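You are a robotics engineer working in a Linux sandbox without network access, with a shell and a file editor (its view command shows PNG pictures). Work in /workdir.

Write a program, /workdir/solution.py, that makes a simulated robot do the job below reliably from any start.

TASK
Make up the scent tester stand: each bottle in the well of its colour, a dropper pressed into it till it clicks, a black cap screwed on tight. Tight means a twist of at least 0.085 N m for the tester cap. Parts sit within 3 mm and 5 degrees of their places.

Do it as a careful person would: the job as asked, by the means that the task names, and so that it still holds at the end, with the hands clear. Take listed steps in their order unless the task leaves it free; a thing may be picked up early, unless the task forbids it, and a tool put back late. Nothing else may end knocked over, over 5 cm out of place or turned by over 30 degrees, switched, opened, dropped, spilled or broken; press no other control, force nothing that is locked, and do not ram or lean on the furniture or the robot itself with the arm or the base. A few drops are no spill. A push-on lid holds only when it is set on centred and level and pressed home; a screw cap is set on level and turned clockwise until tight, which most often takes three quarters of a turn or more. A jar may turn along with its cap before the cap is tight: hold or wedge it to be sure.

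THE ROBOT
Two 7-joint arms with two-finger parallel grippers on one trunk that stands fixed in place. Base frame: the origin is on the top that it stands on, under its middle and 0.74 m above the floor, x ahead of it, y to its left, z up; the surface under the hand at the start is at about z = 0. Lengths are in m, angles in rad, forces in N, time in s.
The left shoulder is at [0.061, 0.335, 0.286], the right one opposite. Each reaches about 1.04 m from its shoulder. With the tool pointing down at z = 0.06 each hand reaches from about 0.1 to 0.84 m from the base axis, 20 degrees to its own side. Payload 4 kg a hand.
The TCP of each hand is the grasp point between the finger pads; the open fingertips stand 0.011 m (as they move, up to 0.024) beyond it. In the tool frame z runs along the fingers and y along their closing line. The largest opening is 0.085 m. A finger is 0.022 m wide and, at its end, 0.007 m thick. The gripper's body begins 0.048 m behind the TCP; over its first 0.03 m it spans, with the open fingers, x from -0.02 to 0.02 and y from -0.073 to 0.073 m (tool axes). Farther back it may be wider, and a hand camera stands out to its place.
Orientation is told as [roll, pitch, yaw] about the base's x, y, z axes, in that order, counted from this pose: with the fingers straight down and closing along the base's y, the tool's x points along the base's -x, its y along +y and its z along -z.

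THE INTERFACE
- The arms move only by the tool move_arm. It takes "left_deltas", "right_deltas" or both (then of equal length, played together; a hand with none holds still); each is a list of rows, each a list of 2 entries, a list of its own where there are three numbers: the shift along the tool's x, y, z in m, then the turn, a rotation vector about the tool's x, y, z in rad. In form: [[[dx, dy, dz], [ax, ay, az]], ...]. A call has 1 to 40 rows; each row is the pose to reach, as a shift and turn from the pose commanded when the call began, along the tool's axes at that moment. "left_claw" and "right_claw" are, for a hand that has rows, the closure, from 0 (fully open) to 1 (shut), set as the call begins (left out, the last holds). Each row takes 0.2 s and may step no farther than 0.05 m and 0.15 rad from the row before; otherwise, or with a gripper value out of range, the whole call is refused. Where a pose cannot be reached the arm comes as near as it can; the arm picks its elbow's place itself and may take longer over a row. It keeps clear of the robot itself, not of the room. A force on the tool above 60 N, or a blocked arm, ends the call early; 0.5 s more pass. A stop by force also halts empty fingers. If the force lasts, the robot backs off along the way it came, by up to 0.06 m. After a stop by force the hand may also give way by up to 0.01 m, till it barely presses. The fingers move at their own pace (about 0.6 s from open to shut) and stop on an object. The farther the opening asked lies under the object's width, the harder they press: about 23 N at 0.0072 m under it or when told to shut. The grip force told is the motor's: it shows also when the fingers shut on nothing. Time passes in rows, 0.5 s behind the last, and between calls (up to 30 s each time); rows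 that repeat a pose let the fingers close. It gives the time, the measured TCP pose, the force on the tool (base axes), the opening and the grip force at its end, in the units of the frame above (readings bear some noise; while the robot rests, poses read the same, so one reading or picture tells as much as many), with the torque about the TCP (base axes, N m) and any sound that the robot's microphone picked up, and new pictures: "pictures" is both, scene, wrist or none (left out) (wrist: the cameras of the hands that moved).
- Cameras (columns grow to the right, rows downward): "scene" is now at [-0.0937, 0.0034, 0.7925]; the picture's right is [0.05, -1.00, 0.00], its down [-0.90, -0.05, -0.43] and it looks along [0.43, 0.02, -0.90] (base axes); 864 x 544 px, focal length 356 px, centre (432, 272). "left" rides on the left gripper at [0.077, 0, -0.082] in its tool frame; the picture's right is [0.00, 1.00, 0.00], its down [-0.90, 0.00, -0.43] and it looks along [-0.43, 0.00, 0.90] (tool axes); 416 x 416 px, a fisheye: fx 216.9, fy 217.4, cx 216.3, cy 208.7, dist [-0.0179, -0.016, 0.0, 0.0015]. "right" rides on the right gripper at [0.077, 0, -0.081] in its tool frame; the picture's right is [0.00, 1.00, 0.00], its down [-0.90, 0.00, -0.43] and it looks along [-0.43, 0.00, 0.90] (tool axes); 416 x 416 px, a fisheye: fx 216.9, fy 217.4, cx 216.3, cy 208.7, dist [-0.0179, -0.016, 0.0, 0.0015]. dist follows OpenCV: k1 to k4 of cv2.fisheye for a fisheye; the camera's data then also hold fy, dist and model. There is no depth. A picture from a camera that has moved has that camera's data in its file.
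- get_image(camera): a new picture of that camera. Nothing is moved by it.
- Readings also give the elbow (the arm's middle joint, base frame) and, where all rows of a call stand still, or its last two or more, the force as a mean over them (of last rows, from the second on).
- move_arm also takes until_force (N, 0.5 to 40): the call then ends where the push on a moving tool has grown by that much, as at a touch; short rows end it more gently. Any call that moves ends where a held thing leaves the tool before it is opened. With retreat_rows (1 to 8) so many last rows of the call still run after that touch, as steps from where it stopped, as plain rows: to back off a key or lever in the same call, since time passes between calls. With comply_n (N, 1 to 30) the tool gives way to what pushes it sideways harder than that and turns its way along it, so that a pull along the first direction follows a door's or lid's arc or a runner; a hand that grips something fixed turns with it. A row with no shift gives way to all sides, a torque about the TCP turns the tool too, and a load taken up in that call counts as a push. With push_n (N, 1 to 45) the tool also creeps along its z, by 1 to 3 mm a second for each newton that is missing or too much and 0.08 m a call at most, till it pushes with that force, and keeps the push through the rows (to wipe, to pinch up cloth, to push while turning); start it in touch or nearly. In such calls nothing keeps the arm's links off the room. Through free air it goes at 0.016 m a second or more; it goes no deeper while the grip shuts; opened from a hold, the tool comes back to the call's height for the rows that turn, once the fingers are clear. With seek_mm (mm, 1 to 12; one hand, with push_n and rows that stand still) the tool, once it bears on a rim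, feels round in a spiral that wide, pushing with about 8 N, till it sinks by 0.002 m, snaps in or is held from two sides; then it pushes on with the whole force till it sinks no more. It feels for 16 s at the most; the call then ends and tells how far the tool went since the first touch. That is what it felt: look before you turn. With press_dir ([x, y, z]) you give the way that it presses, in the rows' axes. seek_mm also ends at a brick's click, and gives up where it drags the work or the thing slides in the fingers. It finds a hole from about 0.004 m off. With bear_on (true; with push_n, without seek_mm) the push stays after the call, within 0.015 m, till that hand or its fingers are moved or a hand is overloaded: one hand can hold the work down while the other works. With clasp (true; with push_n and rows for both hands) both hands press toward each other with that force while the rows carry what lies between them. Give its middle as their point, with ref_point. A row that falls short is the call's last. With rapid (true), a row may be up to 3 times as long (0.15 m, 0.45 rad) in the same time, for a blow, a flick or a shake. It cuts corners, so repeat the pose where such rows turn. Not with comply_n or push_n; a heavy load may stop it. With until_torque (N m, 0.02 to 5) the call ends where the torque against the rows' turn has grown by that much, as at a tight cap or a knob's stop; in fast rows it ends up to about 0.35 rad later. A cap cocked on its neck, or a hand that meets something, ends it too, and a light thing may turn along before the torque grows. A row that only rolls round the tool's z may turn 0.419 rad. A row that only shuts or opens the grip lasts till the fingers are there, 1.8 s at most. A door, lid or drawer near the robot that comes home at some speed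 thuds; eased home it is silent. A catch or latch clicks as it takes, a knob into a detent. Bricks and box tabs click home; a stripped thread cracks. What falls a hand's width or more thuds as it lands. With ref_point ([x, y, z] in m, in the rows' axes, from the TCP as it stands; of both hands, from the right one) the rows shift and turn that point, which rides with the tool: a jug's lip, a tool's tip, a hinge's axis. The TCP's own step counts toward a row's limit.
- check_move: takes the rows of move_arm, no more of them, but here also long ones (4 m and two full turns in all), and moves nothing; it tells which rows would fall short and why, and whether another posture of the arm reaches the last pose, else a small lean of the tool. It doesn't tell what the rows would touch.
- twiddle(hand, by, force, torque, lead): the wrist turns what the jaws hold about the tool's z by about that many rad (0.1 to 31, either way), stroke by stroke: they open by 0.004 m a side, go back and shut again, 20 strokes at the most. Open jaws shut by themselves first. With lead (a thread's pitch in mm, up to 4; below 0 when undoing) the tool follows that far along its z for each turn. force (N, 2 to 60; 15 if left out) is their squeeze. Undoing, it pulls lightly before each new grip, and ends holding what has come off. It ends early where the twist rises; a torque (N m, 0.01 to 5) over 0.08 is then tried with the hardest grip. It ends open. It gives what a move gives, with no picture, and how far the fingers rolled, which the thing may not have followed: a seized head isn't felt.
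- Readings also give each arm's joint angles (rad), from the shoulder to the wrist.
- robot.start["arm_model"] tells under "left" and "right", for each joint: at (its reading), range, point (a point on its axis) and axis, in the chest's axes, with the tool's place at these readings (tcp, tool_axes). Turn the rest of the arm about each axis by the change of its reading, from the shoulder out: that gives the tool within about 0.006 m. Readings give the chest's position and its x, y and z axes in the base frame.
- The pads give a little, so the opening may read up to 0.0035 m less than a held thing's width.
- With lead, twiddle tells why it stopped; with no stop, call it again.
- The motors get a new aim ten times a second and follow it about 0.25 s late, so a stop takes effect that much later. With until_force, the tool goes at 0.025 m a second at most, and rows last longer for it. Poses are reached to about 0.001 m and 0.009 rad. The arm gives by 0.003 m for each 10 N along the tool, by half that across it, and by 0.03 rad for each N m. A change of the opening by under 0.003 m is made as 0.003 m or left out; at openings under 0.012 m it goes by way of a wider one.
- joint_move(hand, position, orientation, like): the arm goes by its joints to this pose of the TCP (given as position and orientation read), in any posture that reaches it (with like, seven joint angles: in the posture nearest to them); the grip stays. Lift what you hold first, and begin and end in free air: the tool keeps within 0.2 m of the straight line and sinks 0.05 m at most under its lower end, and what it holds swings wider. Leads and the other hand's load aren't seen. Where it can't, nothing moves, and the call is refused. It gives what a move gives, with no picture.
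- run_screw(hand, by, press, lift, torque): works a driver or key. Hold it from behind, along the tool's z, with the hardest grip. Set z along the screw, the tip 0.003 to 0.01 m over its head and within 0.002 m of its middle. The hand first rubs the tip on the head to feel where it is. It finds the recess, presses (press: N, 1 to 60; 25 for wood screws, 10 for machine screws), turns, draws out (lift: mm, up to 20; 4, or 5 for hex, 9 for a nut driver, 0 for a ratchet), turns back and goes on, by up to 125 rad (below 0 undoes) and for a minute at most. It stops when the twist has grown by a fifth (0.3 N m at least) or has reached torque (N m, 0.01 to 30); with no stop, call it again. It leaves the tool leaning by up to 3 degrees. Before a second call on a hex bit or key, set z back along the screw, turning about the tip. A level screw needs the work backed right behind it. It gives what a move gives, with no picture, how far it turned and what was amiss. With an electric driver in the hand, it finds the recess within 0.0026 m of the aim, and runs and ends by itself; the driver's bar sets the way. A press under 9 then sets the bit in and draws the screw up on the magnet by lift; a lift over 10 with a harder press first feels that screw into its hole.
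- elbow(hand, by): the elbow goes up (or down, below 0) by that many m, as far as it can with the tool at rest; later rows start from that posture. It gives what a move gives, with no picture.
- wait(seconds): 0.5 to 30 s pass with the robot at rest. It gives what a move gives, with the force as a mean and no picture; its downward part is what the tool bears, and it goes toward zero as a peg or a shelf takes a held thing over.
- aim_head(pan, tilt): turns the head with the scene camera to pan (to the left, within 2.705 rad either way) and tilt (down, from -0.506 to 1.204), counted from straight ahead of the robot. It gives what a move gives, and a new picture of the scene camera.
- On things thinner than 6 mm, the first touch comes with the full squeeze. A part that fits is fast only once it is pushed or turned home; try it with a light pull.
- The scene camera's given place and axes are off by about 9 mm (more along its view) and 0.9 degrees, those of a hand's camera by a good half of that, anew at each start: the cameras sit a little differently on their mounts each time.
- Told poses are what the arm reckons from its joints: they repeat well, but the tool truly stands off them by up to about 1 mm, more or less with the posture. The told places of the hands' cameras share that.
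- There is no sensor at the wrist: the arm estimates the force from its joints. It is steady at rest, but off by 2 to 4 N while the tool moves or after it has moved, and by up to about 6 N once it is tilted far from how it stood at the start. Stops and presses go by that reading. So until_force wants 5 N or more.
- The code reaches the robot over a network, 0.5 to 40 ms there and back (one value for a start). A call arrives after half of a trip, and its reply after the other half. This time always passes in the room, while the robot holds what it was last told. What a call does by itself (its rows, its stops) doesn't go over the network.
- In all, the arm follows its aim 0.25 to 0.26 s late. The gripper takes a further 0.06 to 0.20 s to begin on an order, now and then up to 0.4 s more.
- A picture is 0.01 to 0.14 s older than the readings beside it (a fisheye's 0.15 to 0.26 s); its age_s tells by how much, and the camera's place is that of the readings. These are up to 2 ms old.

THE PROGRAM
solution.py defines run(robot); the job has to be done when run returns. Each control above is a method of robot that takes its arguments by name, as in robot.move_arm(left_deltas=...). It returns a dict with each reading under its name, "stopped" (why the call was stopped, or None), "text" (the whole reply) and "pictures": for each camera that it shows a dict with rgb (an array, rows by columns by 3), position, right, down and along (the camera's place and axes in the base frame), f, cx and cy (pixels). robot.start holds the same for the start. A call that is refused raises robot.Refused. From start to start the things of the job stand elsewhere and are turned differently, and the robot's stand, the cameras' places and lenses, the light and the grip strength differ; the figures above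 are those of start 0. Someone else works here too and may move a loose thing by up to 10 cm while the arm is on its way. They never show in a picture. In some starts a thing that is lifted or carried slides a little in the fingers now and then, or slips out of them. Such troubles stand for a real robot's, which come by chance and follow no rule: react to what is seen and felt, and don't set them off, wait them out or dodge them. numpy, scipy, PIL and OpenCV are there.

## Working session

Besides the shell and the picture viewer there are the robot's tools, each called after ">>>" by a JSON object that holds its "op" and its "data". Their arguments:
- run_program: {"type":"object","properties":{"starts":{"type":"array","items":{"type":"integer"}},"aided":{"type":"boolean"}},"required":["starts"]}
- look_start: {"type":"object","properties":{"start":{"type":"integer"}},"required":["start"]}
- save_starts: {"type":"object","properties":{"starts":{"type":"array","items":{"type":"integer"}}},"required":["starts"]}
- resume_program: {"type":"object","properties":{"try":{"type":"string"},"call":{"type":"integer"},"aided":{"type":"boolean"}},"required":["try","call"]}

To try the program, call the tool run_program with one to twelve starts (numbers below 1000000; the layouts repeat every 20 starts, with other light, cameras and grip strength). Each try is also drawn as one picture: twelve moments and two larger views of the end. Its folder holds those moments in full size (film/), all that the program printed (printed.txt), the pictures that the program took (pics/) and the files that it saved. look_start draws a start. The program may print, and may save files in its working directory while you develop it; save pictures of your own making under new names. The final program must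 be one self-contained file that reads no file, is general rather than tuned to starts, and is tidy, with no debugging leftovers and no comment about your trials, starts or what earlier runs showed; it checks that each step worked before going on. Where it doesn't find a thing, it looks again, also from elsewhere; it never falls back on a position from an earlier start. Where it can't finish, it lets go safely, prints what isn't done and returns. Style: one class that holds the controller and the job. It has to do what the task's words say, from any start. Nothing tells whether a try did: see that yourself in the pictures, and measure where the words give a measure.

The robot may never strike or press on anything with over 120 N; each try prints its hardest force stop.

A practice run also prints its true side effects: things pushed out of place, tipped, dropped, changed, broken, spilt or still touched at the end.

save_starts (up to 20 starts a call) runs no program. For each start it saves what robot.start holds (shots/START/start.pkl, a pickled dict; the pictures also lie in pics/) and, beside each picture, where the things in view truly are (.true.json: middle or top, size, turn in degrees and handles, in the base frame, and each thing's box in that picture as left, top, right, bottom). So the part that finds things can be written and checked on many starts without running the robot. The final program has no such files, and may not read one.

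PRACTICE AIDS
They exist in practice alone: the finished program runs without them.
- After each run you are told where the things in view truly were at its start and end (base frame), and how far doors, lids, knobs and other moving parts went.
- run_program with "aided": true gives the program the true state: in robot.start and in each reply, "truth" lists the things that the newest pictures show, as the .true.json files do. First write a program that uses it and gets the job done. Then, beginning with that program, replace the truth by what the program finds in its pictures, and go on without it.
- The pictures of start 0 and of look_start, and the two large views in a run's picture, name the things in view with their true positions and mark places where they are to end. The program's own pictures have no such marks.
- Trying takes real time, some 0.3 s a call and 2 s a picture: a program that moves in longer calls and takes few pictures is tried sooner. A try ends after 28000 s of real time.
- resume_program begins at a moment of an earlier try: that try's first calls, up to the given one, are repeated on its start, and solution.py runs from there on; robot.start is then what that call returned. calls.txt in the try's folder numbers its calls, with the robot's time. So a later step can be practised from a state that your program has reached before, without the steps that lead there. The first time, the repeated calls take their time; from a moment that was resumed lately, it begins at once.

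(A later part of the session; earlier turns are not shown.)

```bash
cd /workdir; sed -n 135,384p src/b_optics.py
```

```text
    """How well the picture bears the edges out, and what share of them is in sight."""
    pixels, normals, lengths = drawn(view, pose, edges)
    weights = lengths * sample(view.clear, pixels)
    return response(view.edges, pixels, normals) @ weights / (weights.sum() + 1), weights.sum() / lengths.sum()


def matches(view, pose, edges, reach, slide):
    """How far off, along its normal, the picture shows each piece of the edges, and how surely."""
    pixels, normals, lengths = drawn(view, pose, edges)
    shifts = square(slide).reshape(-1, 1, 2)
    start = shifts[(response(view.soft, pixels + shifts, normals) @ lengths).argmax()]
    tried = np.linspace(-reach, reach, 25)[:, None]
    scores = response(view.edges, pixels + start + tried[..., None] * normals, normals)
    misses = tried[(scores * (1 - 0.4 * (tried / reach) ** 2)).argmax(0), 0] + (start * normals).sum(1)
    weights = np.clip(scores.max(0) - 0.2, 0, 1) * np.minimum(lengths, 3) * sample(view.clear, pixels + start)
    return pixels, normals, misses, weights


def fit(sights, spreads, reaches, slide=0):
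    """Finds the numbers, each about within its spread, that lay shapes onto the edges in pictures.

    A sight is a view, a shape (edges, or a kind of part) and a function from the numbers to its pose.
    """
    spreads = np.array(spreads, float)
    numbers = np.zeros(len(spreads))
    for reach in reaches:
        rows = []
        for view, shape, place in sights:
            pose = place(numbers)
            edges = outline(shape, view, pose) if isinstance(shape, str) else shape
            pixels, normals, misses, weights = matches(view, pose, edges, reach, slide)
            nudged = project(view, [moved(place(numbers + step), edges[:, :3]) for step in 1e-6 * np.eye(len(spreads))])
            rows.append(np.c_[misses, weights, ((nudged - pixels) * normals).sum(2).T / 1e-6])
        rows = np.vstack(rows)
        misses, weights, slopes = rows[:, 0], rows[:, 1], rows[:, 2:]
        change, slide = np.zeros(len(spreads)), 0
        for tolerance in reach * np.array([10, 1, 0.5, 0.25, 0.25]):
            pull = slopes.T * weights / (1 + ((misses - slopes @ change) / tolerance) ** 2)
            change = np.linalg.solve(pull @ slopes + np.diag(spreads ** -2), pull @ misses - numbers / spreads ** 2)
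        numbers = numbers + change
    return numbers


def cover(view, blocks, margin=0.0):
    """Marks the pixels that show none of the obstacles."""
    mask = np.ones(view.colour.shape[:2], np.float32)
    cube = np.array(list(product((-1, 0, 1), repeat=3)))
    for row in blocks:
        pieces = np.int32(row[12:15] / 0.04) + 1
        half = row[12:15] / pieces
        for middle in product(*[range(1 - count, count, 2) for count in pieces]):
            corners = (np.unique((cube + middle) * half, axis=0) @ row[:9].reshape(3, 3).T + row[9:12])[:, None]
            points = (corners + unit(cube) * (1.06 * row[15] + margin)).reshape(-1, 3)
            points = points[unit(points - view.pose[:3, 3]) @ view.pose[:3, 2] > 0.15]
            if len(points) > 2:
                cv2.fillConvexPoly(mask, cv2.convexHull(np.int32(project(view, points).round().clip(-3000, 3000))), 0)
    return mask


def masked(view, blocks):
    """A view in which the pixels that show these obstacles do not count."""
    mask = cover(view, blocks, 0.001)
    return Data(**vars(view) | {'clear': view.clear * mask, 'soft': view.soft * mask[..., None]})


def rays(view):
    """The direction in which each pixel of a fisheye looks."""
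    offsets = (np.dstack(np.indices(view.grey.shape)[::-1]) - view.centre) / view.focal
    angles = np.linspace(0, 1.5, 100)
    angle = np.interp(norm(offsets, axis=2), angles * np.polyval(view.dist, angles ** 2), angles)[..., None]
    return np.float32(np.dstack([unit(offsets) * np.sin(angle), np.cos(angle)]) @ view.pose[:3, :3].T)


def tones(tone, table):
    """How each pixel's colour differs from that of the bare table around it."""
    for darkest in (0.8, 0.4):
        bare = table * (tone.mean(2) > -darkest) * (np.ptp(tone, axis=2) < darkest / 2)
        small = cv2.resize(np.dstack([tone * bare[..., None], bare]), None, fx=0.25, fy=0.25, interpolation=cv2.INTER_AREA)
        small = cv2.resize(blur(small, 4) + 0.05 * blur(small, 12), tone.shape[1::-1])
        tone = tone - small[..., :3] / (small[..., 3:] + 1e-3)
    return tone


def card_edges():
    """The rim of the instruction card and the lines that are printed on it."""
    half = CARD.width / 2
    return np.vstack([line(np.array((0, -half, z)), np.array((0, half, z)), 0.006) for z in (0, 0.138, 0.267, CARD.height)]
                     + [line(np.array((0, y, 0)), np.array((0, y, 0.267)), 0.006) for y in (-half, -0.067, 0.067, half)])


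def top_edges(fixture):
    """The edges on the top of the stand or the board."""
    top = 2 * fixture.half[2]
    return np.vstack([rectangle(top * Z, fixture.half, 0.004)]
                     + [rectangle((*tag, top), (0.024, 0.01), 0.004) for tag in fixture.tags])


def foot_edges(fixture, view, pose):
    """The lower edges of those sides of the stand or the board that face a view."""
    edges = rectangle(0 * Z, fixture.half, 0.004)
    return edges[(np.cross(edges[:, 3:], Z) * (moved(inv(pose), view.pose[:3, 3]) - edges[:, :3])).sum(1) > 0]


def pad_edges(opening):
    """The light strips on the sides of the finger pads that face the hand's camera."""
    tip = tip_reach(opening) - 0.0044
    strip = np.array([(0.011, opening / 2 + out, tip - back)
                      for out, back in ((0.0018, 0), (0.0065, 0), (0.0065, 0.0337), (0.0018, 0.0337))])
    return np.vstack([polygon(strip * (1, side, 1), 0.0012) for side in (1, -1)])


def peaks(image, least, size):
    """The pixels at which an image has its highest local maxima, highest first."""
    rows, columns = np.nonzero((image >= spread(image, size, size)) & (image > least))
    return np.c_[columns, rows][np.argsort(-image[rows, columns])]


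def silhouette(view, kind, pose):
    """Marks the pixels that a part at this pose covers."""
    mask = np.zeros(view.grey.shape, np.float32)
    for is_round, low, high, half in PARTS[kind].solids:
        ends = [circle(z, half, half / 3) if is_round else rectangle(z * Z, (half, half), half / 3) for z in (low, high)]
        cv2.fillConvexPoly(mask, cv2.convexHull(np.int32(project(view, moved(pose, np.vstack(ends)[:, :3])).round())), 1)
    return mask


def square(radius, step=1.0):
    """A square of pixel offsets, rows by columns."""
    return plane_grid(*[np.arange(-radius, radius + 0.01, step)] * 2, 0)[..., 1::-1]


def showing(view, mask, kind, pose):
    """The share of a part's outline that falls on a mask."""
    pixels, _, lengths = drawn(view, pose, outline(kind, view, pose))
    return sample(mask, pixels) @ lengths / lengths.sum()


def match_edges(view, kind, pose, radius):
    """How well a part's edges fit the picture at best when they are shifted, and that shift."""
    pixels, normals, lengths = drawn(view, pose, outline(kind, view, pose))
    shifts = square(radius, 1.5).reshape(-1, 1, 2)
    scores = response(view.soft, pixels + shifts, normals) @ lengths / lengths.sum()
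    return scores.max(), shifts[scores.argmax(), 0]


def match_shading(view, kind, pose, radius):
    """The share of the fine shading that a pale part explains at best, in whatever light, and its shift."""
    eye, pixel = view.pose[:3, 3], project(view, pose[:3, 3])
    size = int(view.focal[0] * 0.016 / norm(pose[:3, 3] - eye)) + 4
    shape = (2 * size + 1, 2 * size + 1, -1)
    depth, normals = cast(kind, moved(inv(pose), eye), sample(view.rays, pixel + square(size)).reshape(-1, 3) @ pose[:3, :3])
    body = np.float32(depth < np.inf).reshape(shape)
    layers = blur(np.float32(np.dstack([body, normals.reshape(shape), (1 - body) * blur(body, size / 4)[..., None]])), 0.8)
    layers = np.linalg.svd((layers - blur(layers, 1.5)).reshape(-1, 5), full_matrices=False)[0].reshape(shape)
    patch = sample(view.detail, pixel + square(size + radius))
    patch = np.tanh(patch / (2.5 * patch[radius:-radius, radius:-radius].std() + 1e-6))
    explained = sum(cv2.matchTemplate(patch, layer, cv2.TM_CCORR) ** 2 for layer in cv2.split(layers))
    return explained.max() / ((patch[radius // 2:-radius // 2, radius // 2:-radius // 2] ** 2).sum() + 1e-6), square(radius).reshape(-1, 2)[explained.argmax()]


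def onto(view, pose, anchor, pixel):
    """The pose, shifted over the table until the point on its axis at the anchor shows at the pixel."""
    eye, sight, point = view.pose[:3, 3], sample(view.rays, pixel.clip(0, len(view.rays) - 1)), moved(pose, anchor * Z)
    return shift((eye + sight * (point[2] - eye[2]) / min(sight[2], -0.1) - point) * (1, 1, 0)) @ pose


def align(view, pose, edges, slide, doubt=0.02):
    """Fits a large thing on the table to a view, starting from a pose that is off by some pixels."""
    pose = slid(pose, fit([(view, edges, lambda numbers: slid(pose, numbers))],
                          (doubt, doubt, 8 * doubt), (5, 3, 2, 1.5), slide))
    score, share = agreement(view, pose, edges)
    return Data(pose=pose, score=score, share=share)


def settle(view, kind, pose, slide=0):
    """Fits a part on the table to a view, starting from a pose that is nearly right."""
    pose = slid(pose, fit([(view, kind, lambda numbers: slid(pose, numbers))], (0.003, 0.003, 0.15), (2.5, 1.5, 1), slide))
    score, share = agreement(view, pose, outline(kind, view, pose))
    tone = view.tone[spread(silhouette(view, kind, pose), 3, 3) * view.clear > 0].mean(1)
    percent, depth = PARTS[kind].shade
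    sure = min(share / 0.6, 1) * np.clip(-np.percentile(np.r_[tone, 0], percent) / depth, 0, 1)
    return Data(kind=kind, pose=pose, worth=sure * score / PARTS[kind].score, sure=sure,
                distance=norm(pose[:3, 3] - view.pose[:3, 3]))


def search(view, kind, upright, pixel):
    """Finds the pose on the table at which a part that shows near a pixel fits best."""
    rest, match = upright_pose if upright else lying_pose, match_shading if kind == 'dropper' else match_edges
    turns = (np.pi / 2 if kind == 'bottle' else 0.1) if upright else np.pi if kind == 'cap' else 2 * np.pi
    anchor, radius = 0.025 * (kind == 'bottle'), int(0.011 * view.focal[0] / max(sample(view.range, pixel), 0.08)) + 2
    poses = [onto(view, rest(kind, 0, 0, yaw), anchor, pixel) for yaw in np.arange(0, turns - 0.01, np.pi / 20)]
    scores, shifts = map(np.array, zip(*[match(view, kind, pose, radius) for pose in poses]))
    tops = [index for index in np.argsort(-scores) if scores[index] >= scores[[index - 1, (index + 1) % len(poses)]].max()]
    best = max((settle(view, kind, onto(view, poses[index], anchor, pixel + shifts[index]))
                for index in tops[:1 if kind == 'dropper' else 3]), key=lambda sighting: sighting.worth)
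    if kind == 'dropper':
        rivals = scores[[pose[:3, 2] @ best.pose[:3, 2] < 0.6 for pose in poses]]
        best.worth = (best.worth + best.sure * scores.max() / best.distance / 0.85) / 2
        best.lead = 1 - rivals.max(initial=0) / (scores.max() + 1e-6)
    return best


def tint(view, points):
    """The colour at points of the base frame, as seen against that of the table."""
    return np.median(sample(view.colour, project(view, points)).reshape(-1, 3), axis=0) - view.white


def hue(view, points):
    colour = tint(view, points)
    return colour - colour.mean()


def label_clue(view, pose):
    """The hue of a bottle's label, the longer the better it shows."""
    clue, field = np.zeros(3), plane_grid(np.linspace(-0.03, -0.012, 5), np.linspace(-0.009, 0.009, 5), 0.015)[..., ::-1]
    for quarter in range(4):
        face = pose @ turn(quarter * np.pi / 2 * Z)
        points = moved(face, field)
        toward = view.pose[:3, 3] - points[2, 2]
        if sample(view.clear, project(view, points)).mean() > 0.9:
            clue += hue(view, points) * max(unit(toward) @ face[:3, 0] - 0.12, 0) / norm(toward)
    return clue


def mouth_clue(view, pose):
    """A vector toward a cap's closed end, which is lighter than its mouth; the longer the surer."""
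    eye, (radius, _, long) = moved(inv(pose), view.pose[:3, 3]), PARTS['cap'].half
    end = np.sign(eye[2])
    disc = moved(pose, np.vstack([circle(end * long, ring, 0.002)[:, :3] for ring in (0.002, 0.004, 0.006)]))
    side = moved(pose, [(radius * np.cos(angle), radius * np.sin(angle), z)
                        for angle, z in product(heading(eye) + np.linspace(-0.9, 0.9, 7), np.linspace(-0.012, 0.012, 5))])
    wall = np.percentile(sample(view.grey, project(view, side)), 10) - view.white.mean()
    weight = max((abs(eye[2]) - long) / (eye @ eye) - 0.7, 0) * (sample(view.clear, project(view, disc)).mean() > 0.7)
    return end * pose[:3, 2] * weight * np.clip(2 * tint(view, disc).mean() - wall + 2.2, -1, 1)


def dark_seeds(view):
    """The middles of dark patches that are large enough for a cap or a bottle's shoulder."""
    dark = cv2.morphologyEx(np.uint8((blur(view.tone.mean(2), 1) < -0.6) * view.free), cv2.MORPH_CLOSE, np.ones((3, 3)))
    return peaks(blur(cv2.distanceTransform(dark, cv2.DIST_L2, 5) * view.range / view.focal[0], 1), 0.005, 9)


def pale_seeds(view):
    """The places at which pale ground shows shading that runs more than one way."""
    pale = cv2.erode(view.pale * view.free, np.ones((7, 7)), borderValue=0)
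    fine, coarse = (blur(view.grey * pale, sigma) / (blur(pale, sigma) + 1e-3) for sigma in (1, 2.5))
    down, right = np.array(np.gradient(fine - coarse)) * cv2.erode(pale, np.ones((3, 3)))
    across, along, mixed = (blur(values, 4) for values in (right * right, down * down, right * down))
    weaker = (across + along - np.hypot(across - along, 2 * mixed)) * pale
    return peaks(weaker, 6 * np.median(weaker[pale > 0]), 15)[:12] if pale.any() else []
```

```bash
cd /workdir; cat src/d_vision.py
```

```text
    # Seeing

    def look(self, camera):
        """A new picture, taken at rest."""
        self.command('wait', seconds=0.5)
        return self.shade(self.view(camera, self.robot.get_image(camera=camera)['pictures'][camera]))

    def view(self, camera, picture):
        """A picture with its camera, its edges, and which of its pixels show more than the robot."""
        told = shift(picture['position'])
        told[:3, :3] = Rotation.from_matrix(np.array([picture[axis] for axis in ('right', 'down', 'along')]).T).as_matrix()
        rgb = np.asarray(picture['rgb'], np.float32)
        view = Data(camera=camera, pose=told, colour=np.log(rgb + 8), edges=edge_field(rgb), dist=None,
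                    focal=np.array([picture['f'], picture.get('fy', picture['f'])]),
                    centre=np.array([picture['cx'], picture['cy']]))
        view.grey, view.clear = view.colour.mean(2), 1
        if camera in HANDS:
            view.tool, view.opening = self.pose(camera), self.width(camera)
            view.pose = view.tool @ self.mounts.setdefault(camera, inv(view.tool) @ told)
            view.dist = np.r_[picture['dist'][::-1], 1]
            view.clear = rays(view) @ view.pose[:3, 2] > 0.52
        view.clear = view.clear * cover(view, self.robot_blocks(camera))
        view.soft = blur(view.edges * view.clear[..., None], 1.2)
        return view

    def robot_blocks(self, camera):
        """The parts of the robot that may stand in a camera's way."""
        blocks = []
        for hand in HANDS:
            balls = np.vstack([finger_balls(self.width(hand)), body_balls(self.width(hand))])
            balls = placed([self.pose(hand)], balls[balls[:, 2] > -0.085] if hand == camera else balls)[0]
            if hand != camera:
                balls = np.vstack([balls, self.link_balls(hand, [self.posture(hand)])[0] + (0, 0, 0, 0.008)])
            blocks += ball_blocks(balls) + [block(self.pose(hand) @ shift(-0.07 * Z), (0.02, 0.06, 0.02))]
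        return blocks + ([] if camera in HANDS else self.columns())

    def find_table(self, view):
        """Finds the table's far left corner, behind which the walls stand."""
        step = 0.005
        xs, ys = np.arange(-0.3, 1, step), np.arange(-0.85, 1, step)
        pixels = project(view, plane_grid(xs, ys, 0))
        grey = sample(blur(view.grey, 1), pixels)
        clear = cv2.erode(sample(view.clear, pixels), np.ones((5, 5))) > 0.99

        def far_edge(axis, places, part):
            edge = np.minimum(np.abs(np.gradient(grey, axis=axis)) / 0.04, 1) * clear
            edge, seen = np.moveaxis(edge, axis, 0)[:, part], np.moveaxis(clear, axis, 0)[:, part]
            profile = spread(edge, 3, 1).sum(1) / (seen.sum(1) + 20)
            size = round(TABLE[axis] / step)
            return places[size + (profile[size:] * spread(profile, 13, 1)[:-size, 0]).argmax()]

        left = far_edge(1, ys, np.abs(xs - 0.3) < 0.35)
        self.corner = (far_edge(0, xs, np.abs(np.abs(ys - left + TABLE[1] / 2) - 0.44) < 0.14), left)

    def find_card(self, view):
        """Finds the instruction card by its edges and the lines that are printed on it."""
        half, height = CARD.width / 2, CARD.height
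        across = np.array([(0, y, z) for y in np.linspace(-half, half, 30) for z in (0, 0.008, 0.138, 0.267)])
        upward = np.array([(0, y, z) for y in (-half, -0.067, 0.067, half) for z in np.linspace(0.01, 0.26, 30)])
        slopes = [np.minimum(np.abs(np.gradient(blur(view.grey, 0.7), axis=axis)) / 0.03, 1) for axis in (0, 1)]
        level, plumb = (blur(np.maximum(slopes[axis] - slopes[1 - axis], 0) * view.clear, 1.5) for axis in (0, 1))
        back, left = self.corner
        offsets = plane_grid(back - CARD.setback + np.arange(-0.06, 0.06, 0.005),
                             left - TABLE[1] / 2 + np.arange(-0.25, 0.25, 0.005), 0).reshape(-1, 1, 3)
        best = 0
        for yaw in np.arange(-0.16, 0.17, 0.02):
            pose = self.card_pose(0, 0, yaw)
            score = (sample(level, project(view, moved(pose, across) + offsets)).mean(1)
                     + sample(plumb, project(view, moved(pose, upward) + offsets)).mean(1))
            if score.max() > best:
                best, self.card = score.max(), shift(offsets[score.argmax(), 0]) @ pose

    def shade(self, view):
        """Marks where a hand's view shows the table, and how it differs from a bare table."""
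        view.pose = view.tool @ self.mounts[view.camera]
        view.rays, eye = rays(view), view.pose[:3, 3]
        view.range = np.float32(eye[2] / np.maximum(-view.rays[..., 2], 1e-3))
        ground = eye[:2] + view.rays[..., :2] * view.range[..., None]
        on_table = (np.abs(ground - self.corner + np.array(TABLE) / 2) < np.array(TABLE) / 2 - 0.035).all(2)
        behind = block(self.card @ turn(-CARD.lean * Y) @ shift(0.14 * X), (0.12, CARD.width / 2, 0), 0.012)
        view.table = view.clear * on_table * cover(view, self.room()[2:] + [behind])
        view.white = np.median(view.colour[view.table > 0 if view.table.any() else view.clear > 0], axis=0)
        view.tone = tones(view.colour - view.white, view.table)
        view.pale = np.float32((view.tone.mean(2) > -0.75) & (np.ptp(view.tone, axis=2) < 0.3))
        pale = cv2.erode(view.pale * view.clear, np.ones((5, 5)))
        view.detail = (view.grey - blur(view.grey * pale, 1.5) / (blur(pale, 1.5) + 1e-3)) * pale
        return view

    def locate(self, fixture, views):
        """Searches the views for the stand or the board; gives its pose, or None."""
        step, edges = 0.004, top_edges(fixture)
        grid = plane_grid(*[edge - np.arange(0, size, step)[::-1] for edge, size in zip(self.corner, TABLE)],
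                          2 * fixture.half[2])
        total, weight = 0, 1e-3
        for view in views:
            seen = view.table * (1 if fixture is STAND else cover(view, self.stand_blocks(), 0.008))
            pixels = project(view, grid)
            trust = sample(seen, pixels) * (0.3 / norm(grid - view.pose[:3, 3], axis=2)) ** 6
            total = total + trust * (sample(norm(view.tone, axis=2), pixels).clip(0, 0.5) - 0.25)
            weight = weight + trust
        beyond = (np.abs(plane_grid(*[step * np.arange(-45, 46)] * 2, 0)) - fixture.half).max(2)
        pattern = np.float32(beyond < 0) - 0.5 * ((beyond > 0.006) & (beyond < 0.018))
        gains = np.array([cv2.filter2D(total / weight, -1, cv2.warpAffine(
            pattern, cv2.getRotationMatrix2D((45, 45), degrees, 1), pattern.shape), borderType=cv2.BORDER_CONSTANT)
                          for degrees in range(0, 180, 3)])
        index, row, column = np.unravel_index(gains.argmax(), gains.shape)
        pose = flat(*grid[row, column, :2], np.radians(3 * index))
        views = sorted(views, key=lambda view: 2 * norm(view.pose[:3, 3] - pose[:3, 3]) - agreement(view, pose, edges)[1])
        best = max((align(view, pose @ turn(angle * Z), edges, 14) for view, angle in product(views[:2], (0, np.pi))),
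                   key=lambda found: found.score * found.share)
        return best.pose if best.score * best.share > 0.3 else None

    def stand_blocks(self, but_well=None):
        """The stand and what has been set into it."""
        blocks = [block(self.stand @ shift(STAND.half[2] * Z), STAND.half)]
        for well, level in enumerate(self.level):
            if level and well != but_well:
                blocks += [block(self.seat(well, 0.0335), (0.015, 0.015, 0.0335)),
                           block(self.seat(well, 0.07), (0.007, 0.007, PARTS[KINDS[level - 1]].top - 0.076), 0.006)]
        return blocks

    def board_blocks(self):
        return [] if self.board is None else [block(self.board @ shift(BOARD.half[2] * Z), BOARD.half)]

    def held_blocks(self):
        return [block(self.pose(hand) @ held.offset, PARTS[held.kind].half)
                for hand, held in self.held.items() if held is not None]

    def calibrate(self, hand, views):
        """Finds how the hand's camera truly sits on its mount, from views of the stand and the fingers."""
        def sight(view, edges, pose, loose):
            return view, edges, lambda numbers: (view.pose @ inv(nudge(numbers)) @ inv(view.pose)
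                                                 @ pose @ flat(*numbers[6:] * loose))

        for slide, fingers in ((18, False), (3, True)):
            sights = [sight(view, top_edges(STAND), self.stand, 1) for view in views]
            for view in views if fingers else ():
                unmasked = Data(**vars(view) | {'clear': np.ones_like(view.clear), 'soft': blur(view.edges, 1.2)})
                sights.append(sight(unmasked, pad_edges(view.opening), view.tool, 0))
            numbers = fit(sights, [0.008] * 3 + [0.015] * 3 + [0.02] * 3, (4, 3, 2, 1.5), slide)
            scores = [agreement(view, place(numbers), edges)[0] for view, edges, place in sights]
            self.mounts[hand], self.stand = self.mounts[hand] @ nudge(numbers), self.stand @ flat(*numbers[6:])
            for view in views:
                view.pose = view.tool @ self.mounts[hand]
        if not views or np.median(scores[:len(views)]) < 0.6:
            raise RuntimeError(f'the {hand} camera does not show the stand where it should be')

    def look_at(self, target, height, hands=HANDS, roll=None):
        """A picture of a place on the table from a hand's camera, as a list that is empty if none gets there."""
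        run = self.viewpoint(target, height, hands, roll)
        if run is None:
            return []
        self.attempt(run)
        if self.held[run.hand] is None:
            self.set_opening(run.hand, WIDEST)
        return [self.look(run.hand)]

    def get_bearings(self):
        """Finds the walls, the card and the stand, tunes the hands' cameras and maps the table."""
        view = self.view('scene', self.command('aim_head', pan=0.0, tilt=1.12)['pictures']['scene'])
        self.find_table(view)
        self.find_card(view)
        middle = self.corner[1] - TABLE[1] / 2
        spots = [(0.42, 0.34), (0.17, 0.36), (0.4, 0), (0.17, 0), (0.17, -0.36), (0.42, -0.34)]
        views = [view for x, y in spots for view in self.look_at((x, middle + y), 0.25)]
        self.stand = self.locate(STAND, views)
        if self.stand is None:
            raise RuntimeError('the stand was not found')
        for hand in HANDS:
            way = -np.sign(self.posture(hand)[6])
            close = [view for roll, height in ((-2.2, 0.23), (-0.8, 0.16), (0.8, 0.23), (2.2, 0.16))
                     for view in self.look_at(self.stand[:2, 3], height, [hand], way * roll)]
            self.calibrate(hand, close)
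            views += close
        self.take_stock(views)

    def take_stock(self, views):
        """Reads the card's place, the board's, the wells' colours and the loose things from the views."""
        cards = [align(self.shade(view), self.card, card_edges(), 20) for view in views[:6]]
        card = max(cards, key=lambda found: found.score * found.share)
        self.card = card.pose if card.score * card.share > 0.15 else self.card
        views = [self.shade(view) for view in views]
        self.board = self.locate(BOARD, views)
        views.sort(key=lambda view: agreement(view, self.stand, top_edges(STAND))[1])
        field = plane_grid(np.linspace(-0.021, 0.021, 9), np.linspace(-0.008, 0.008, 5), 2 * STAND.half[2])
        self.tags = unit(np.median([[hue(view, moved(self.stand, field + (*tag, 0))) for tag in TAGS]
                                    for view in views[-3:]], axis=0))
        for view in views:
            self.map_table(view)

    def look_over(self, spot):
        for view in self.look_at(spot, 0.18):
            self.inspect(view)

    def survey(self, kind):
        """Searches the table from near by until a thing of the kind turns up."""
        middle = self.corner[1] - TABLE[1] / 2
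        spots = np.array(list(product((0.1, 0.29, 0.48), middle + np.arange(-2, 3) * 0.22)))
        spots += self.random.uniform(-0.04, 0.04, 2)
        for spot in [self.last_place, *spots[np.argsort(norm(spots - self.last_place, axis=1))]]:
            self.look_over(spot)
            if any(thing.kind == kind and self.open_wells(thing) for thing in self.things):
                return

    def forget(self, thing):
        self.things = [other for other in self.things if other is not thing]

    def note(self, view, sighting, thing):
        """Enters a sighting of a thing, and takes its pixels out of the view."""
        kind, pose = sighting.kind, sighting.pose
        if kind == 'bottle':
            thing.clues = thing.clues + label_clue(view, pose)
            thing.well = self.well_for(thing.clues)
        elif kind == 'cap':
            thing.clues = thing.clues + mouth_clue(view, pose)
            pose = pose @ turn(np.pi * X) if pose[:3, 2] @ thing.clues < 0 else pose
        else:
            thing.clues = thing.clues / 2 + pose[:3, 2] * sighting.lead / sighting.distance ** 2
            pose = settle(view, kind, thing.pose).pose if unit(thing.clues) @ pose[:3, 2] < 0.7 else pose
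        if sighting.distance < max(thing.distance, 0.3):
            thing.pose, thing.distance = pose, sighting.distance
        self.things = [other for other in self.things if other is not thing and gaps(
            np.r_[other.pose[:3, 3], 0.002], [block(pose, PARTS[kind].half)]) > 0] + [thing]
        rest = 1 - silhouette(view, kind, pose)
        view.free = view.free * cv2.erode(rest, np.ones((5, 5)))
        view.clear, view.detail = view.clear * rest, view.detail * cv2.erode(rest, np.ones((5, 5)))
        view.seen.append(thing)

    def well_for(self, colour):
        return int((self.tags @ colour).argmax()) if norm(colour) > 0.1 else None

    def review(self, view, thing):
        """Looks whether a known thing is still where it was."""
        kind, distance = thing.kind, norm(thing.pose[:3, 3] - view.pose[:3, 3])
        if (distance > SIGHT or not among(thing, self.things) or among(thing, view.seen)
                or showing(view, view.clear, kind, thing.pose) < 0.6):
            return
        if kind == 'dropper':
            sighting = search(view, kind, is_upright(thing.pose), project(view, thing.pose[:3, 3]))
        else:
            sighting = settle(view, kind, thing.pose, int(view.focal[0] * 0.006 / distance))
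        if sighting.worth > PARTS[kind].least[0]:
            self.note(view, sighting, thing)
        elif distance < max(1.1 * thing.distance, 0.3) and showing(view, view.free, kind, thing.pose) > 0.9:
            self.forget(thing)

    def discover(self, view, pixel, kinds):
        """Tries what could stand or lie at a pixel, and enters the best fit if it is good."""
        if not sample(view.free, pixel):
            return
        sightings = [search(view, kind, upright, pixel) for kind, upright in product(kinds, (False, True))]
        for sighting in sightings:
            sighting.worth *= 1 if is_upright(sighting.pose) == (sighting.kind == 'bottle') else 0.85
        best = max(sightings, key=lambda sighting: sighting.worth)
        kind, pose = best.kind, best.pose
        known = [thing for thing in self.things if thing.kind == kind and norm(thing.pose[:3, 3] - pose[:3, 3]) < 0.011]
        if (best.worth > PARTS[kind].least[0 if known else 1] and best.distance < SIGHT
                and showing(view, view.free, kind, pose) > (0.85 if kind == 'dropper' else 0.65)):
            self.note(view, best, known[0] if known else self.new_thing(kind, pose))

    def new_thing(self, kind, pose, clues=np.zeros(3)):
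        return Data(kind=kind, pose=pose, distance=np.inf, clues=clues, well=self.well_for(clues))

    def map_table(self, view):
        """Brings the list of loose things up to date with a view; gives those that it shows."""
        view.seen = []
        view.free = (view.table * (view.range < SIGHT + 0.04) * cv2.erode(view.clear, np.ones((9, 9)), borderValue=0)
                     * cover(view, self.stand_blocks() + self.board_blocks() + self.held_blocks(), 0.002))
        things = sorted(self.things, key=lambda thing: norm(thing.pose[:3, 3] - view.pose[:3, 3]))
        for thing in things:
            if thing.kind != 'dropper':
                self.review(view, thing)
        for pixel in dark_seeds(view):
            self.discover(view, pixel, ('bottle', 'cap'))
        for pixel in pale_seeds(view):
            self.discover(view, pixel, ('dropper',))
        for thing in things:
            if thing.kind == 'dropper':
                self.review(view, thing)
        return view.seen

    def check_held(self, hand, views):
        """Finds how far the thing has slid between the fingers; gives its pose as the last view shows it.

        One view cannot tell all ways of sliding apart, so it is first of all read for a slide downward.
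        """
        held, tool = self.held[hand], self.pose(hand)
        down = turn(np.arctan2(-tool[2, 0], -tool[2, 2]) * Y)

        def place(view, numbers):
            return (shift(numbers[2:] * (view.camera != hand)) @ tool
                    @ shift(moved(down, (numbers[0], 0, numbers[1]))) @ held.offset)

        spreads = np.array((0.002, 0.004, 0.001, 0.001, 0.001))
        tried = np.array(list(product(np.arange(-4, 5) * 0.001, np.arange(-4, 8) * 0.0015, [0], [0], [0])))
        plain = (len(views) > 1) | (tried[:, 0] == 0)
        scores = 0.06 * plain - 0.01 * ((tried / spreads) ** 2).sum(1)
        for view in views:
            edges = outline(held.kind, view, tool @ held.offset)
            for index, numbers in enumerate(tried):
                pixels, normals, lengths = drawn(view, place(view, numbers), edges)
                scores[index] += response(view.soft, pixels, normals) @ lengths / lengths.sum()
        start = tried[scores.argmax()]
        if len(views) == 1 and plain[scores.argmax()]:
            spreads[0] /= 100
        numbers = start + fit([(view, held.kind, lambda numbers, view=view: place(view, start + numbers))
                               for view in views], spreads / 2, (2.5, 1.5, 1))
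        poses = [place(view, numbers) for view in views]
        scores = [agreement(view, pose, outline(held.kind, view, pose)) for view, pose in zip(views, poses)]
        numbers *= 0 if np.mean(scores, axis=0).min() < 0.3 else 0.5 if norm(numbers[:2]) < 0.0028 else 1
        own, last = place(views[0], numbers), place(views[-1], numbers)
        held.offset = inv(tool) @ own
        return last

    def follow(self, fixture, pose, view):
        """The pose of the stand or the board as a view shows it; looks for it anew if it has been moved."""
        view = masked(view, self.stand_blocks()[fixture is STAND:] + self.held_blocks() + self.columns())
        edges = top_edges(fixture)
        if agreement(view, pose, edges)[1] < 0.35 or norm(pose[:3, 3] - view.pose[:3, 3]) > SIGHT:
            return pose
        found = align(view, pose, np.vstack([edges, foot_edges(fixture, view, pose)]), 3, doubt=0.0005).pose
        if np.greater([agreement(view, found, part)[0] for part in (edges, edges[edges[:, 3] == 0])], fixture.least).all():
            return found
        return self.locate(fixture, [near for roll in (-1.5, 1.5) for near in self.look_at(pose[:2, 3], 0.27, roll=roll)])

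    def follow_stand(self, view):
        pose = self.follow(STAND, self.stand, view)
        if pose is None:
            raise RuntimeError('the stand is not where it was')
        self.stand = pose

    def inspect(self, view):
        """Brings all that stands on the table up to date with a view; gives the loose things that it shows."""
        self.follow_stand(view)
        if self.board is not None:
            self.board = self.follow(BOARD, self.board, view)
        return self.map_table(view)
```

```bash
cd /workdir; cat src/e_plan.py; cat dev/log.py dev/stress.py dev/tr.sh dev/build.sh; cat dev/lg.py
```

```text
    # Planning

    def doubt(self, hand, pose):
        """The cost of a pose like one that has failed before."""
        return sum(hand == tried and np.abs(pose - before).max() < 0.04 for tried, before in self.failed)

    @staticmethod
    def squeeze(poses, opening, blocks):
        """The cost of how closely the hand passes the obstacles on its way down."""
        way = [shift(height * Z) @ poses[-1] for height in (0, 0.012, 0.03, 0.06)] + [poses[0]]
        gap = min(gaps(placed(way, finger_balls(opening)), blocks).min(),
                  gaps(placed(way, body_balls(opening)), blocks).min() - 0.003)
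        return 50 * max(0.012 - gap, 0) if gap > 0.0005 else np.inf

    @staticmethod
    def sunk(tool, bite, opening, width):
        """The tool pushed on till its tips are a bite past its origin or near the table; else None."""
        tool = tool @ shift((bite - tip_reach(width)) * Z)
        back = max(0.0015 - lowest_tip(tool, (opening, width)), 0) / -tool[2, 2]
        return tool @ shift(-back * Z) if bite - back > 0.0025 else None

    def plain_grips(self, thing):
        """Grips round the thing's middle, from any side and at any lean; a skew grip turns it square."""
        part, upright = PARTS[thing.kind], is_upright(thing.pose)
        anchor = thing.pose[:3, 3] + (0.009 * Z if upright and thing.kind == 'bottle' else 0)
        yaw = heading(thing.pose[:3, 0 if upright else 2])
        for quarter, skew, lean in product(range(4), (0, 0.3, -0.3, 0.6, -0.6), (0, 0.26, -0.26, 0.52, -0.52, 0.73, -0.73)):
            width, length = 2 * np.array(part.half)[[0, 0] if upright else [2, 0] if quarter % 2 else [0, 2]]
            tool = shift(anchor) @ turn((yaw + quarter * np.pi / 2 + skew) * Z) @ DOWN @ turn(lean * Y)
            for spare, cost in ((0.022, 0), (0.01, 0.25)):
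                opening = width * np.cos(skew) + length * abs(np.sin(skew)) + spare
                pose = self.sunk(tool @ shift(0.009 * np.sin(lean) * X), part.bite, opening, width)
                if pose is not None and opening < WIDEST:
                    yield Data(tool=pose, offset=inv(pose) @ slid(thing.pose, (0, 0, skew)), opening=opening,
                               width=width, cost=cost + 0.9 * abs(lean) + 6 * abs(skew), passable=False)

    def foot_grips(self, thing):
        """Grips across the foot of a lying thing that leave its head free for the other hand."""
        part = PARTS[thing.kind]
        taker = hand_balls(part.openings[0])
        for flip, pitch in product((0, np.pi), (0, 0.22, -0.18, 0.44, 0.66)):
            local = (shift((part.edge - 0.005 * abs(np.tan(pitch))) * Z) @ ACROSS @ turn(pitch * Y)
                     @ shift(-0.011 * X) @ turn(flip * Z))
            meeting = inv(local @ shift((part.bite - tip_reach(part.foot_width)) * Z)) @ inv(shift(part.reach * Z) @ ALONG)
            if gaps(placed([meeting], taker), ball_blocks(body_balls(part.foot_width))).min() < 0.002:
                continue
            for roll, opening in product((0,) if thing.kind == 'bottle' else (0, 0.2, -0.2), part.openings):
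                rolled = thing.pose @ turn(roll * Z)
                pose = self.sunk(rolled @ local, part.bite, opening, part.foot_width)
                if pose is not None:
                    cost = (0.9 * abs(pitch) + 1.6 * abs(roll) + 0.25 * (opening < part.openings[0])
                            + flip * (0.12 if thing.kind == 'dropper' else 0.03))
                    yield Data(tool=pose, offset=inv(pose) @ rolled, opening=opening, width=part.foot_width,
                               cost=cost, passable=True)

    def open_wells(self, thing):
        """The wells that are ready for this thing."""
        ready = [well for well, level in enumerate(self.level) if level == KINDS.index(thing.kind)]
        return [well for well in ready if thing.kind != 'bottle' or well == thing.well]

    def insertion_poses(self, kind, offset, well, spin):
        return approach(self.seat(well, PARTS[kind].seat) @ turn(spin * Z) @ inv(offset), 0.034)

    def insertion(self, hand, kind, offset, wells):
        """The best way for a hand to set what it holds into one of the wells, or None."""
        best = None
        count = 4 if kind == 'bottle' else 12
        for well in wells:
            blocks = self.clutter(but_well=well)
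            for spin in np.arange(count) * 2 * np.pi / count:
                poses = self.insertion_poses(kind, offset, well, spin)
                run = self.stations(hand, poses)
                if run is None:
                    continue
                run.well, run.spin = well, spin
                run.cost += self.squeeze(poses, PARTS[kind].head_width + 0.01, blocks) + self.doubt(hand, poses[-1])
                run.cost += 0.1 * abs(run.postures[-1, 6] + SIDE[hand] * (kind == 'cap'))
                if run.cost < (best.cost if best else np.inf):
                    best = run
        return best

    def takers(self, thing, known):
        """For each hand, the well to which it had best take this thing when it is handed it."""
        wells = self.open_wells(thing)
        offset = shift(PARTS[thing.kind].reach * Z) @ ALONG
        for hand, well in product(HANDS, wells):
            if (hand, well) not in known:
                known[hand, well] = self.insertion(hand, thing.kind, offset, [well])
        return {hand: min((Data(well=well, cost=known[hand, well].cost - (known[OTHER[hand], well] is None))
                           for well in wells if known[hand, well]), key=lambda way: way.cost, default=None)
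                for hand in HANDS}

    def choose(self, things):
        """The best plan to bring one of the things to its well, or at least to a better place; or None."""
        known, plans = {}, []
        for thing in things:
            upright = is_upright(thing.pose)
            takers = self.takers(thing, known)
            blocks = self.clutter(but_thing=thing)
            grips = list(self.plain_grips(thing)) + ([] if upright else list(self.foot_grips(thing)))
            best = None
            for grip in sorted(grips, key=lambda grip: grip.cost + 4 * (not upright and not grip.passable)):
                direct = grip.passable or (upright and thing.kind == 'bottle')
                if best and best.cost < grip.cost + 4 * (not direct) - 1:
                    break
                poses = approach(grip.tool, 0.048 if upright else 0.033)
                cost = grip.cost + self.squeeze(poses, grip.opening, blocks)
                for run in (self.stations(hand, poses) for hand in HANDS if cost < np.inf):
                    if run is None:
                        continue
                    if grip.passable:
                        goal = takers[OTHER[run.hand]]
                    else:
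                        goal = direct and self.insertion(run.hand, thing.kind, grip.offset, self.open_wells(thing))
                    total = cost + run.cost + self.doubt(run.hand, grip.tool) + (goal.cost if goal else 5)
                    if best is None or total < best.cost:
                        best = Data(thing=thing, grip=grip, run=run, cost=total, well=goal.well if goal else None)
            plans += [best] if best else []
        return min(plans, key=lambda plan: plan.cost, default=None)

    def meeting(self, giver):
        """Runs for both hands to pass a thing in the air, over a free part of the table."""
        held, taker = self.held[giver], OTHER[giver]
        part, blocks, best = PARTS[held.kind], self.clutter(), None
        rise = np.pi / 4 - np.arcsin(held.offset[2, 2]) / 2
        for x, y, yaw in product((0.32, 0.39), (0, -0.08, 0.08), (0, 0.35, -0.35)):
            pose = flat(x, y, yaw + SIDE[taker] * np.pi / 2, 0.165) @ turn((np.pi / 2 - rise) * Y)
            give = pose @ inv(held.offset)
            giving = self.stations(giver, [give, give @ shift(-0.07 * Z)])
            below = gaps(np.array([x, y, 0.02, 0]), blocks)
            for flip in (0, np.pi) if giving else ():
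                offset = shift(part.reach * Z) @ turn(flip * Z) @ ALONG
                take = pose @ inv(offset)
                taking = self.stations(taker, [take @ shift(-0.06 * Z), take])
                if taking is None or gaps(placed([give, take], body_balls(0.045)), blocks).min() < 0.015:
                    continue
                cost = (giving.cost + taking.cost + 0.3 * abs(yaw) + 4 * max(0.06 - below, 0)
                        + self.doubt(giver, give) + self.doubt(taker, take))
                if best is None or cost < best.cost:
                    best = Data(giving=giving, taking=taking, offset=offset, cost=cost)
        if best is None:
            raise RuntimeError('the hands find no place to meet')
        return best

    def resting_place(self, hand):
        """A run that lays the held thing on a free spot in reach of both hands; a bottle upright if it can be."""
        held = self.held[hand]
        part, blocks, best = PARTS[held.kind], self.clutter(), None
        axis = held.offset[:3, 2]
        angle = np.arctan2(axis[0], -axis[2])
        if abs(axis[1]) > 0.7:
            lean = 0.0
        elif held.kind == 'bottle' and abs(angle) < 0.85:
            lean = angle
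        else:
            lean = min((angle + np.pi / 2, angle - np.pi / 2, angle - 1.5 * np.pi, angle + 1.5 * np.pi),
                       key=lambda value: abs(value - 0.05))
        tool = DOWN @ turn(np.clip(lean, -0.75, 0.95) * Y)
        pose = tool @ held.offset
        slope = abs(pose[2, 2])
        lowest = min(pose[2, 3] - slope * part.half[2] - np.sqrt(max(1 - slope ** 2, 0)) * part.half[0],
                     lowest_tip(tool, (held.width,)))
        tool = shift(np.r_[-pose[:2, 3], 0.001 - lowest]) @ tool
        spots = [(x, y) for x, y in product(np.arange(0.2, 0.5, 0.03), np.arange(-0.27, 0.28, 0.03))
                 if all(0.26 < norm(arm.shoulder[:2] - (x, y)) < 0.67 for arm in self.arms.values())]
        room = gaps(np.c_[spots, np.tile((0.01, 0), (len(spots), 1))], blocks)
        for index, yaw in product(np.argsort(-room)[:6], np.arange(8) * np.pi / 4):
            poses = approach(flat(*spots[index], yaw) @ tool, 0.02)
            run = self.stations(hand, poses)
            if run is not None:
                run.cost += self.squeeze(poses, held.width + 0.015, blocks) - 10 * min(room[index], 0.08)
                run.cost += self.doubt(hand, poses[-1])
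                best = run if run.cost < (best.cost if best else np.inf) else best
        if best is None:
            raise RuntimeError(f'there is no free spot for the {held.kind}')
        return best

    def viewpoint(self, target, height, hands=HANDS, roll=None):
        """A run to where a hand's camera looks down on the target, with the wrist near a given roll."""
        blocks, best = self.room(), None
        for hand, yaw in product(hands, np.arange(12) * np.pi / 6):
            tool = flat(*target, yaw, height) @ DOWN @ shift(-0.04 * X)
            offset = tool[:2, 3] - self.arms[hand].shoulder[:2]
            for nearest in (0.22, 0.3):
                change = np.clip(norm(offset), nearest, 0.62) - norm(offset)
                pose = shift(np.r_[unit(offset) * change, 0]) @ tool
                run = self.stations(hand, [pose])
                if run is None or gaps(placed([pose], body_balls(WIDEST)), blocks).min() < 0.025:
                    continue
                run.cost += 8 * abs(change) + (0 if roll is None else abs(run.postures[0, 6] - roll))
                best = run if best is None or run.cost < best.cost else best
        return best



import pickle, sys, traceback, time
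NAMES = ['jasmine', 'orange', 'apple', 'peony', 'sandalwood']


def kind_of(n):
    return 'cap' if 'cap' in n else 'dropper' if 'insert' in n else 'bottle' if n.split()[0] in NAMES else None


def mm(v):
    return (np.array(v) * 1000).round(1).tolist()


class Logged(TesterStand):
    """dev only: logs views and calls"""
    def __init__(self, robot):
        super().__init__(robot)
        self.log, self.calls, self.truth, self.known = [], [], robot.start.get('truth'), {}
        self.out = open('trace.txt', 'w')
        self.setbacks = 0

    def say(self, *a):
        print(f'{self.state["t"]:7.1f}', *a, file=self.out, flush=True)

    def command(self, control, **k):
        t0 = self.state['t']
        try:
            return super().command(control, **k)
        finally:
            o = self.state
            if control != 'wait':
                hand = k.get('hand') or ('left' if 'left_deltas' in k else 'right')
                extra = [l[:110] for l in o.get('text', '').split('\n') if not l.startswith(('left', 'right', 'chest', 'head', 't:', 'truth', 'picture')) and len(l) < 450]
                dq = '' if 'like' not in k else 'dq %.2f' % np.abs(np.array(k['like']) - self.posture(hand)).max()
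                f = sys._getframe(1); names = []
                while f and len(names) < 4:
                    names.append(f.f_code.co_name); f = f.f_back
                self.say('  ', '<'.join(names[:3]), hand[0], 'dt %.1f' % (o['t'] - t0), np.round(o[hand + '_position'], 4).tolist(), 'w', o[hand + '_grip_width'],
                         'F', o[hand + '_contact_force'], 'q', np.round(self.posture(hand), 2).tolist(), dq,
                         {a: round(float(b), 2) for a, b in k.items() if a in ('by', 'until_force', 'push_n', 'seek_mm')} or '', extra or '')

    def look(self, camera):
        self.command('wait', seconds=0.5)
        o = self.robot.get_image(camera=camera)
        self.truth = o.get('truth')
        self.known.update({t['name']: t for t in self.truth or [] if kind_of(t['name']) not in ('cap', 'dropper')})
        view = self.shade(self.view(camera, o['pictures'][camera]))
        f = sys._getframe(1)
        view.truth, view.index = self.truth, len(self.log)
        self.log.append(dict(camera=camera, tag=f.f_code.co_name, up=f.f_back.f_code.co_name, truth=self.truth,
                             picture={k: v for k, v in o['pictures'][camera].items() if k != 'rgb'},
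                             png=cv2.imencode('.png', o['pictures'][camera]['rgb'])[1].tobytes(),
                             state={k: v for k, v in self.state.items() if k not in ('pictures', 'truth', 'text')},
                             held={h: v and dict(vars(v)) for h, v in self.held.items()}, level=list(self.level),
                             things=[dict(vars(t)) for t in self.things], stand=self.stand, board=self.board, tags=self.tags, card=self.card,
                             mounts={k: v.copy() for k, v in self.mounts.items()}, trying=self.trying))
        self.say('LOOK', len(self.log) - 1, camera, f.f_code.co_name)
        return view

    def true_of(self, kind, place):
        ts = [t for t in list(self.known.values()) + (self.truth or []) if kind_of(t['name']) == kind]
        return min(ts, key=lambda t: norm(np.array(t['centre']) - place), default=None)

    def check_held(self, hand, views):
        held = self.held[hand]; before = held.offset.copy()
        pose = super().check_held(hand, views)
        want = self.pose(hand) @ held.offset; t = self.true_of(held.kind, want[:3, 3])
        err = t and mm(self.pose(hand)[:3, :3].T @ (np.array(t['centre']) - want[:3, 3]))
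        self.say('HELD', hand, held.kind, len(views), 'change', mm(held.offset[:3, 3] - before[:3, 3]), 'err', err,
                 'tilt %.1f' % np.degrees(np.arccos(np.clip(want[2, 2], -1, 1))), t and t['tilt'])
        return pose

    def follow(self, fixture, pose, view):
        n = len(self.log)
        new = super().follow(fixture, pose, view)
        if new is None or len(self.log) > n or norm(new[:3, 3] - pose[:3, 3]) > 0.004:
            self.say('FOLLOW', 'stand' if fixture is STAND else 'board', view.index, new is not None and mm(new[:3, 3] - pose[:3, 3]))
        return new

    def lower(self, hand, goal):
        held = self.held[hand]; t = self.true_of(held.kind, (self.pose(hand) @ held.offset)[:3, 3])
        st = next((s for s in self.known.values() if 'stand' in s['name']), None)
        if t and st:
            target = moved(flat(*st['centre'][:2], np.radians(st['yaw'])), (*WELLS[held.well], 0))
            if held.kind != 'bottle':
                target = np.array(self.true_of('bottle', target)['centre'])
            then = np.array(self.log[-1]['state'][hand + '_position'])
            self.say('AIM', held.kind, t['name'], 'well', held.well, 'miss', mm((np.array(t['centre']) + goal[:3, 3] - then - target)[:2]), 'tilt', t['tilt'])
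        try:
            super().lower(hand, goal)
        finally:
            self.say('LOWERED', held.kind, 'height', mm(self.pose(hand)[2, 3] - goal[2, 3]))

    def insert(self, hand):
        kind, well = self.held[hand].kind, self.held[hand].well
        super().insert(hand)
        self.say('SEATED', kind, well)

    def pick(self, plan):
        th = plan.thing; t = self.true_of(th.kind, th.pose[:3, 3])
        self.say('PICK', th.kind, t and t['name'], 'well', th.well, 'err', t and mm(th.pose[:3, :3].T @ (np.array(t['centre']) - th.pose[:3, 3])), 'clues', np.round(th.clues, 2).tolist(),
                 'yaw %.0f' % np.degrees(heading(th.pose[:3, 0 if is_upright(th.pose) else 2])), t and t['yaw'])
        super().pick(plan)

    def take_stock(self, views):
        super().take_stock(views)
        self.say('STOCK', [(k, sum(t.kind == k for t in self.things)) for k in KINDS], sorted(t.well for t in self.things if t.well is not None),
                 'false', [(t.kind, mm(t.pose[:2, 3])) for t in self.things if self.known and min(norm(np.array(u['centre']) - t.pose[:3, 3]) for e in self.log for u in e['truth'] if kind_of(u['name']) == t.kind) > 0.008])

    def forget(self, thing):
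        if sys._getframe(1).f_code.co_name != 'pick':
            t = self.true_of(thing.kind, thing.pose[:3, 3])
            self.say('FORGET', thing.kind, mm(thing.pose[:2, 3]), 'true off', t and round(norm(np.array(t['centre']) - thing.pose[:3, 3]) * 1000))
        super().forget(thing)

    def choose(self, things):
        plan = super().choose(things)
        if plan is None:
            self.say('NOPLAN', [(t.kind, mm(t.pose[:2, 3])) for t in things])
            return plan
        g = plan.grip
        self.say('PLAN', plan.thing.kind, plan.thing.pose[:3, 3].round(3).tolist(), plan.run.hand, 'well', plan.well, 'cost %.2f' % plan.cost,
                 'lean %.0f' % np.degrees(np.arccos(min(1, -g.tool[2, 2]))), 'open', round(g.opening, 3), 'pass', g.passable, 'off', g.offset[:3, 3].round(4).tolist())
        return plan

    def persist(self, step, done, tries):
        def traced():
            try:
                step()
            except Exception as e:
                self.say('SETBACK', repr(e)[:150], [f.name for f in traceback.extract_tb(e.__traceback__)][2:])
                self.setbacks += 1
                if self.setbacks > 18:
                    raise KeyboardInterrupt
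                raise
        return super().persist(traced, done, tries)

    def work(self):
        try:
            super().work()
        except KeyboardInterrupt:
            pass
        finally:
            pickle.dump(dict(log=self.log, start={k: v for k, v in self.robot.start.items() if k != 'pictures'}, corner=self.corner, card=self.card), open('log.pkl', 'wb'))
            print('END t', self.state['t'], 'level', self.level, 'pics', len(self.log))


def run(robot):
    Logged(robot).work()


class Stress(Logged):
    """dev only: spoils the aim of some insertions and fails the first cap"""
    n = {'bottle': 0, 'dropper': 0, 'cap': 0}
    undone = False

    def line_up(self, hand, well):
        goal = super().line_up(hand, well); kind = self.held[hand].kind
        self.n[kind] += 1
        size = {('dropper', 1): .0022, ('dropper', 3): .003, ('cap', 3): .0035, ('bottle', 3): .0025}.get((kind, self.n[kind]), 0)
        if size:
            a = self.state['t'] * 7.3; d = size * np.array([np.cos(a), np.sin(a), 0])
            self.say('SPOIL', kind, mm(d)); goal = shift(d) @ goal
            self.glide(hand, shift(.034 * Z) @ goal)
        return goal

    def stroke(self, hand, well, way, torque):
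        angle, resists = super().stroke(hand, well, way, torque)
        if way > 0 and not self.undone and int(self.robot.start['left_position'][0] * 1e4) % 2 and resists:
            self.undone = True; self.say('FORCED FAILURE')
            return 10, False
        return angle, resists


def run(robot):
    Stress(robot).work()
#!/bin/bash
# tr.sh run from to [width]
awk -v a=$2 -v b=$3 '$1>=a && $1<=b' /workdir/runs/$1/trace.txt | grep -v "swing<\|PLAN" | sed -E 's/ q \[[^]]*\]//; s/<advance|<insert|<lower<lower//g; s/the commanded pose.*//; s/stopped in row/row/; s/the force on the tool changed by as much as was asked/force/; s/ +/ /g' | cut -c1-${4:-200}
#!/bin/bash
# build.sh out [addon...]
cd /workdir; out=$1; shift
cat src/a_head.py src/b_optics.py src/c_motion.py src/d_vision.py src/e_plan.py src/f_job.py "$@" > $out
python3 -m py_compile $out
import sys,pickle,glob; sys.path.insert(0,'/workdir/dev')
from sol import *
def load(run):
    L=pickle.load(open(f'/workdir/runs/{run}/log.pkl','rb')); j=TesterStand(Data(start=L['start'])); j.corner,j.card=L['corner'],L['card']
    return j,L['log']
def rgb(e): return cv2.imdecode(np.frombuffer(e['png'],np.uint8),1)
def setup(j,e,mounts=False):
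    j.state=e['state']; j.held={h:v and Data(**v) for h,v in e['held'].items()}; j.level=list(e['level'])
    if mounts: j.mounts={k:v.copy() for k,v in e['mounts'].items()}
def view(j,e,mounts=False):
    setup(j,e,mounts); v=j.view(e['camera'],dict(e['picture'],rgb=rgb(e))); v.rgb=rgb(e); v.truth=e['truth']; return v
def sheet(ims,cols,name='pics/m.png'):
    H=max(i.shape[0] for i in ims);W=max(i.shape[1] for i in ims)
    ims=[cv2.copyMakeBorder(np.ascontiguousarray(i),0,H-i.shape[0],0,W-i.shape[1],0) for i in ims]
    while len(ims)%cols: ims.append(ims[0]*0)
    cv2.imwrite('/workdir/'+name,np.vstack([np.hstack(ims[i:i+cols]) for i in range(0,len(ims),cols)])[...,::-1])
def label(im,t):
    im=np.ascontiguousarray(im); cv2.putText(im,str(t),(2,11),0,.4,(255,0,0),1); return im
if __name__=='__main__':
    j,L=load(sys.argv[1]); sheet([label(rgb(L[int(i)]),f"{i} {L[int(i)]['tag']}") for i in sys.argv[2:]],4)
def loaded(run):
    j,L=load(run); vars(j).update(pickle.load(open(f'/workdir/runs/{run}/cal.pkl','rb'))); return j,L
NAMES = ['jasmine', 'orange', 'apple', 'peony', 'sandalwood']
def kind_of(n): return 'cap' if 'cap' in n else 'dropper' if 'insert' in n else 'bottle' if n.split()[0] in NAMES else None
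def restore(j,e):
    """state of the job as it was at a logged look (new logs)"""
    setup(j,e,True); j.stand,j.board,j.tags,j.card=e['stand'],e['board'],e['tags'],e['card']; j.things=[Data(**t) for t in e['things']]
    return j.shade(view(j,e,True))
```

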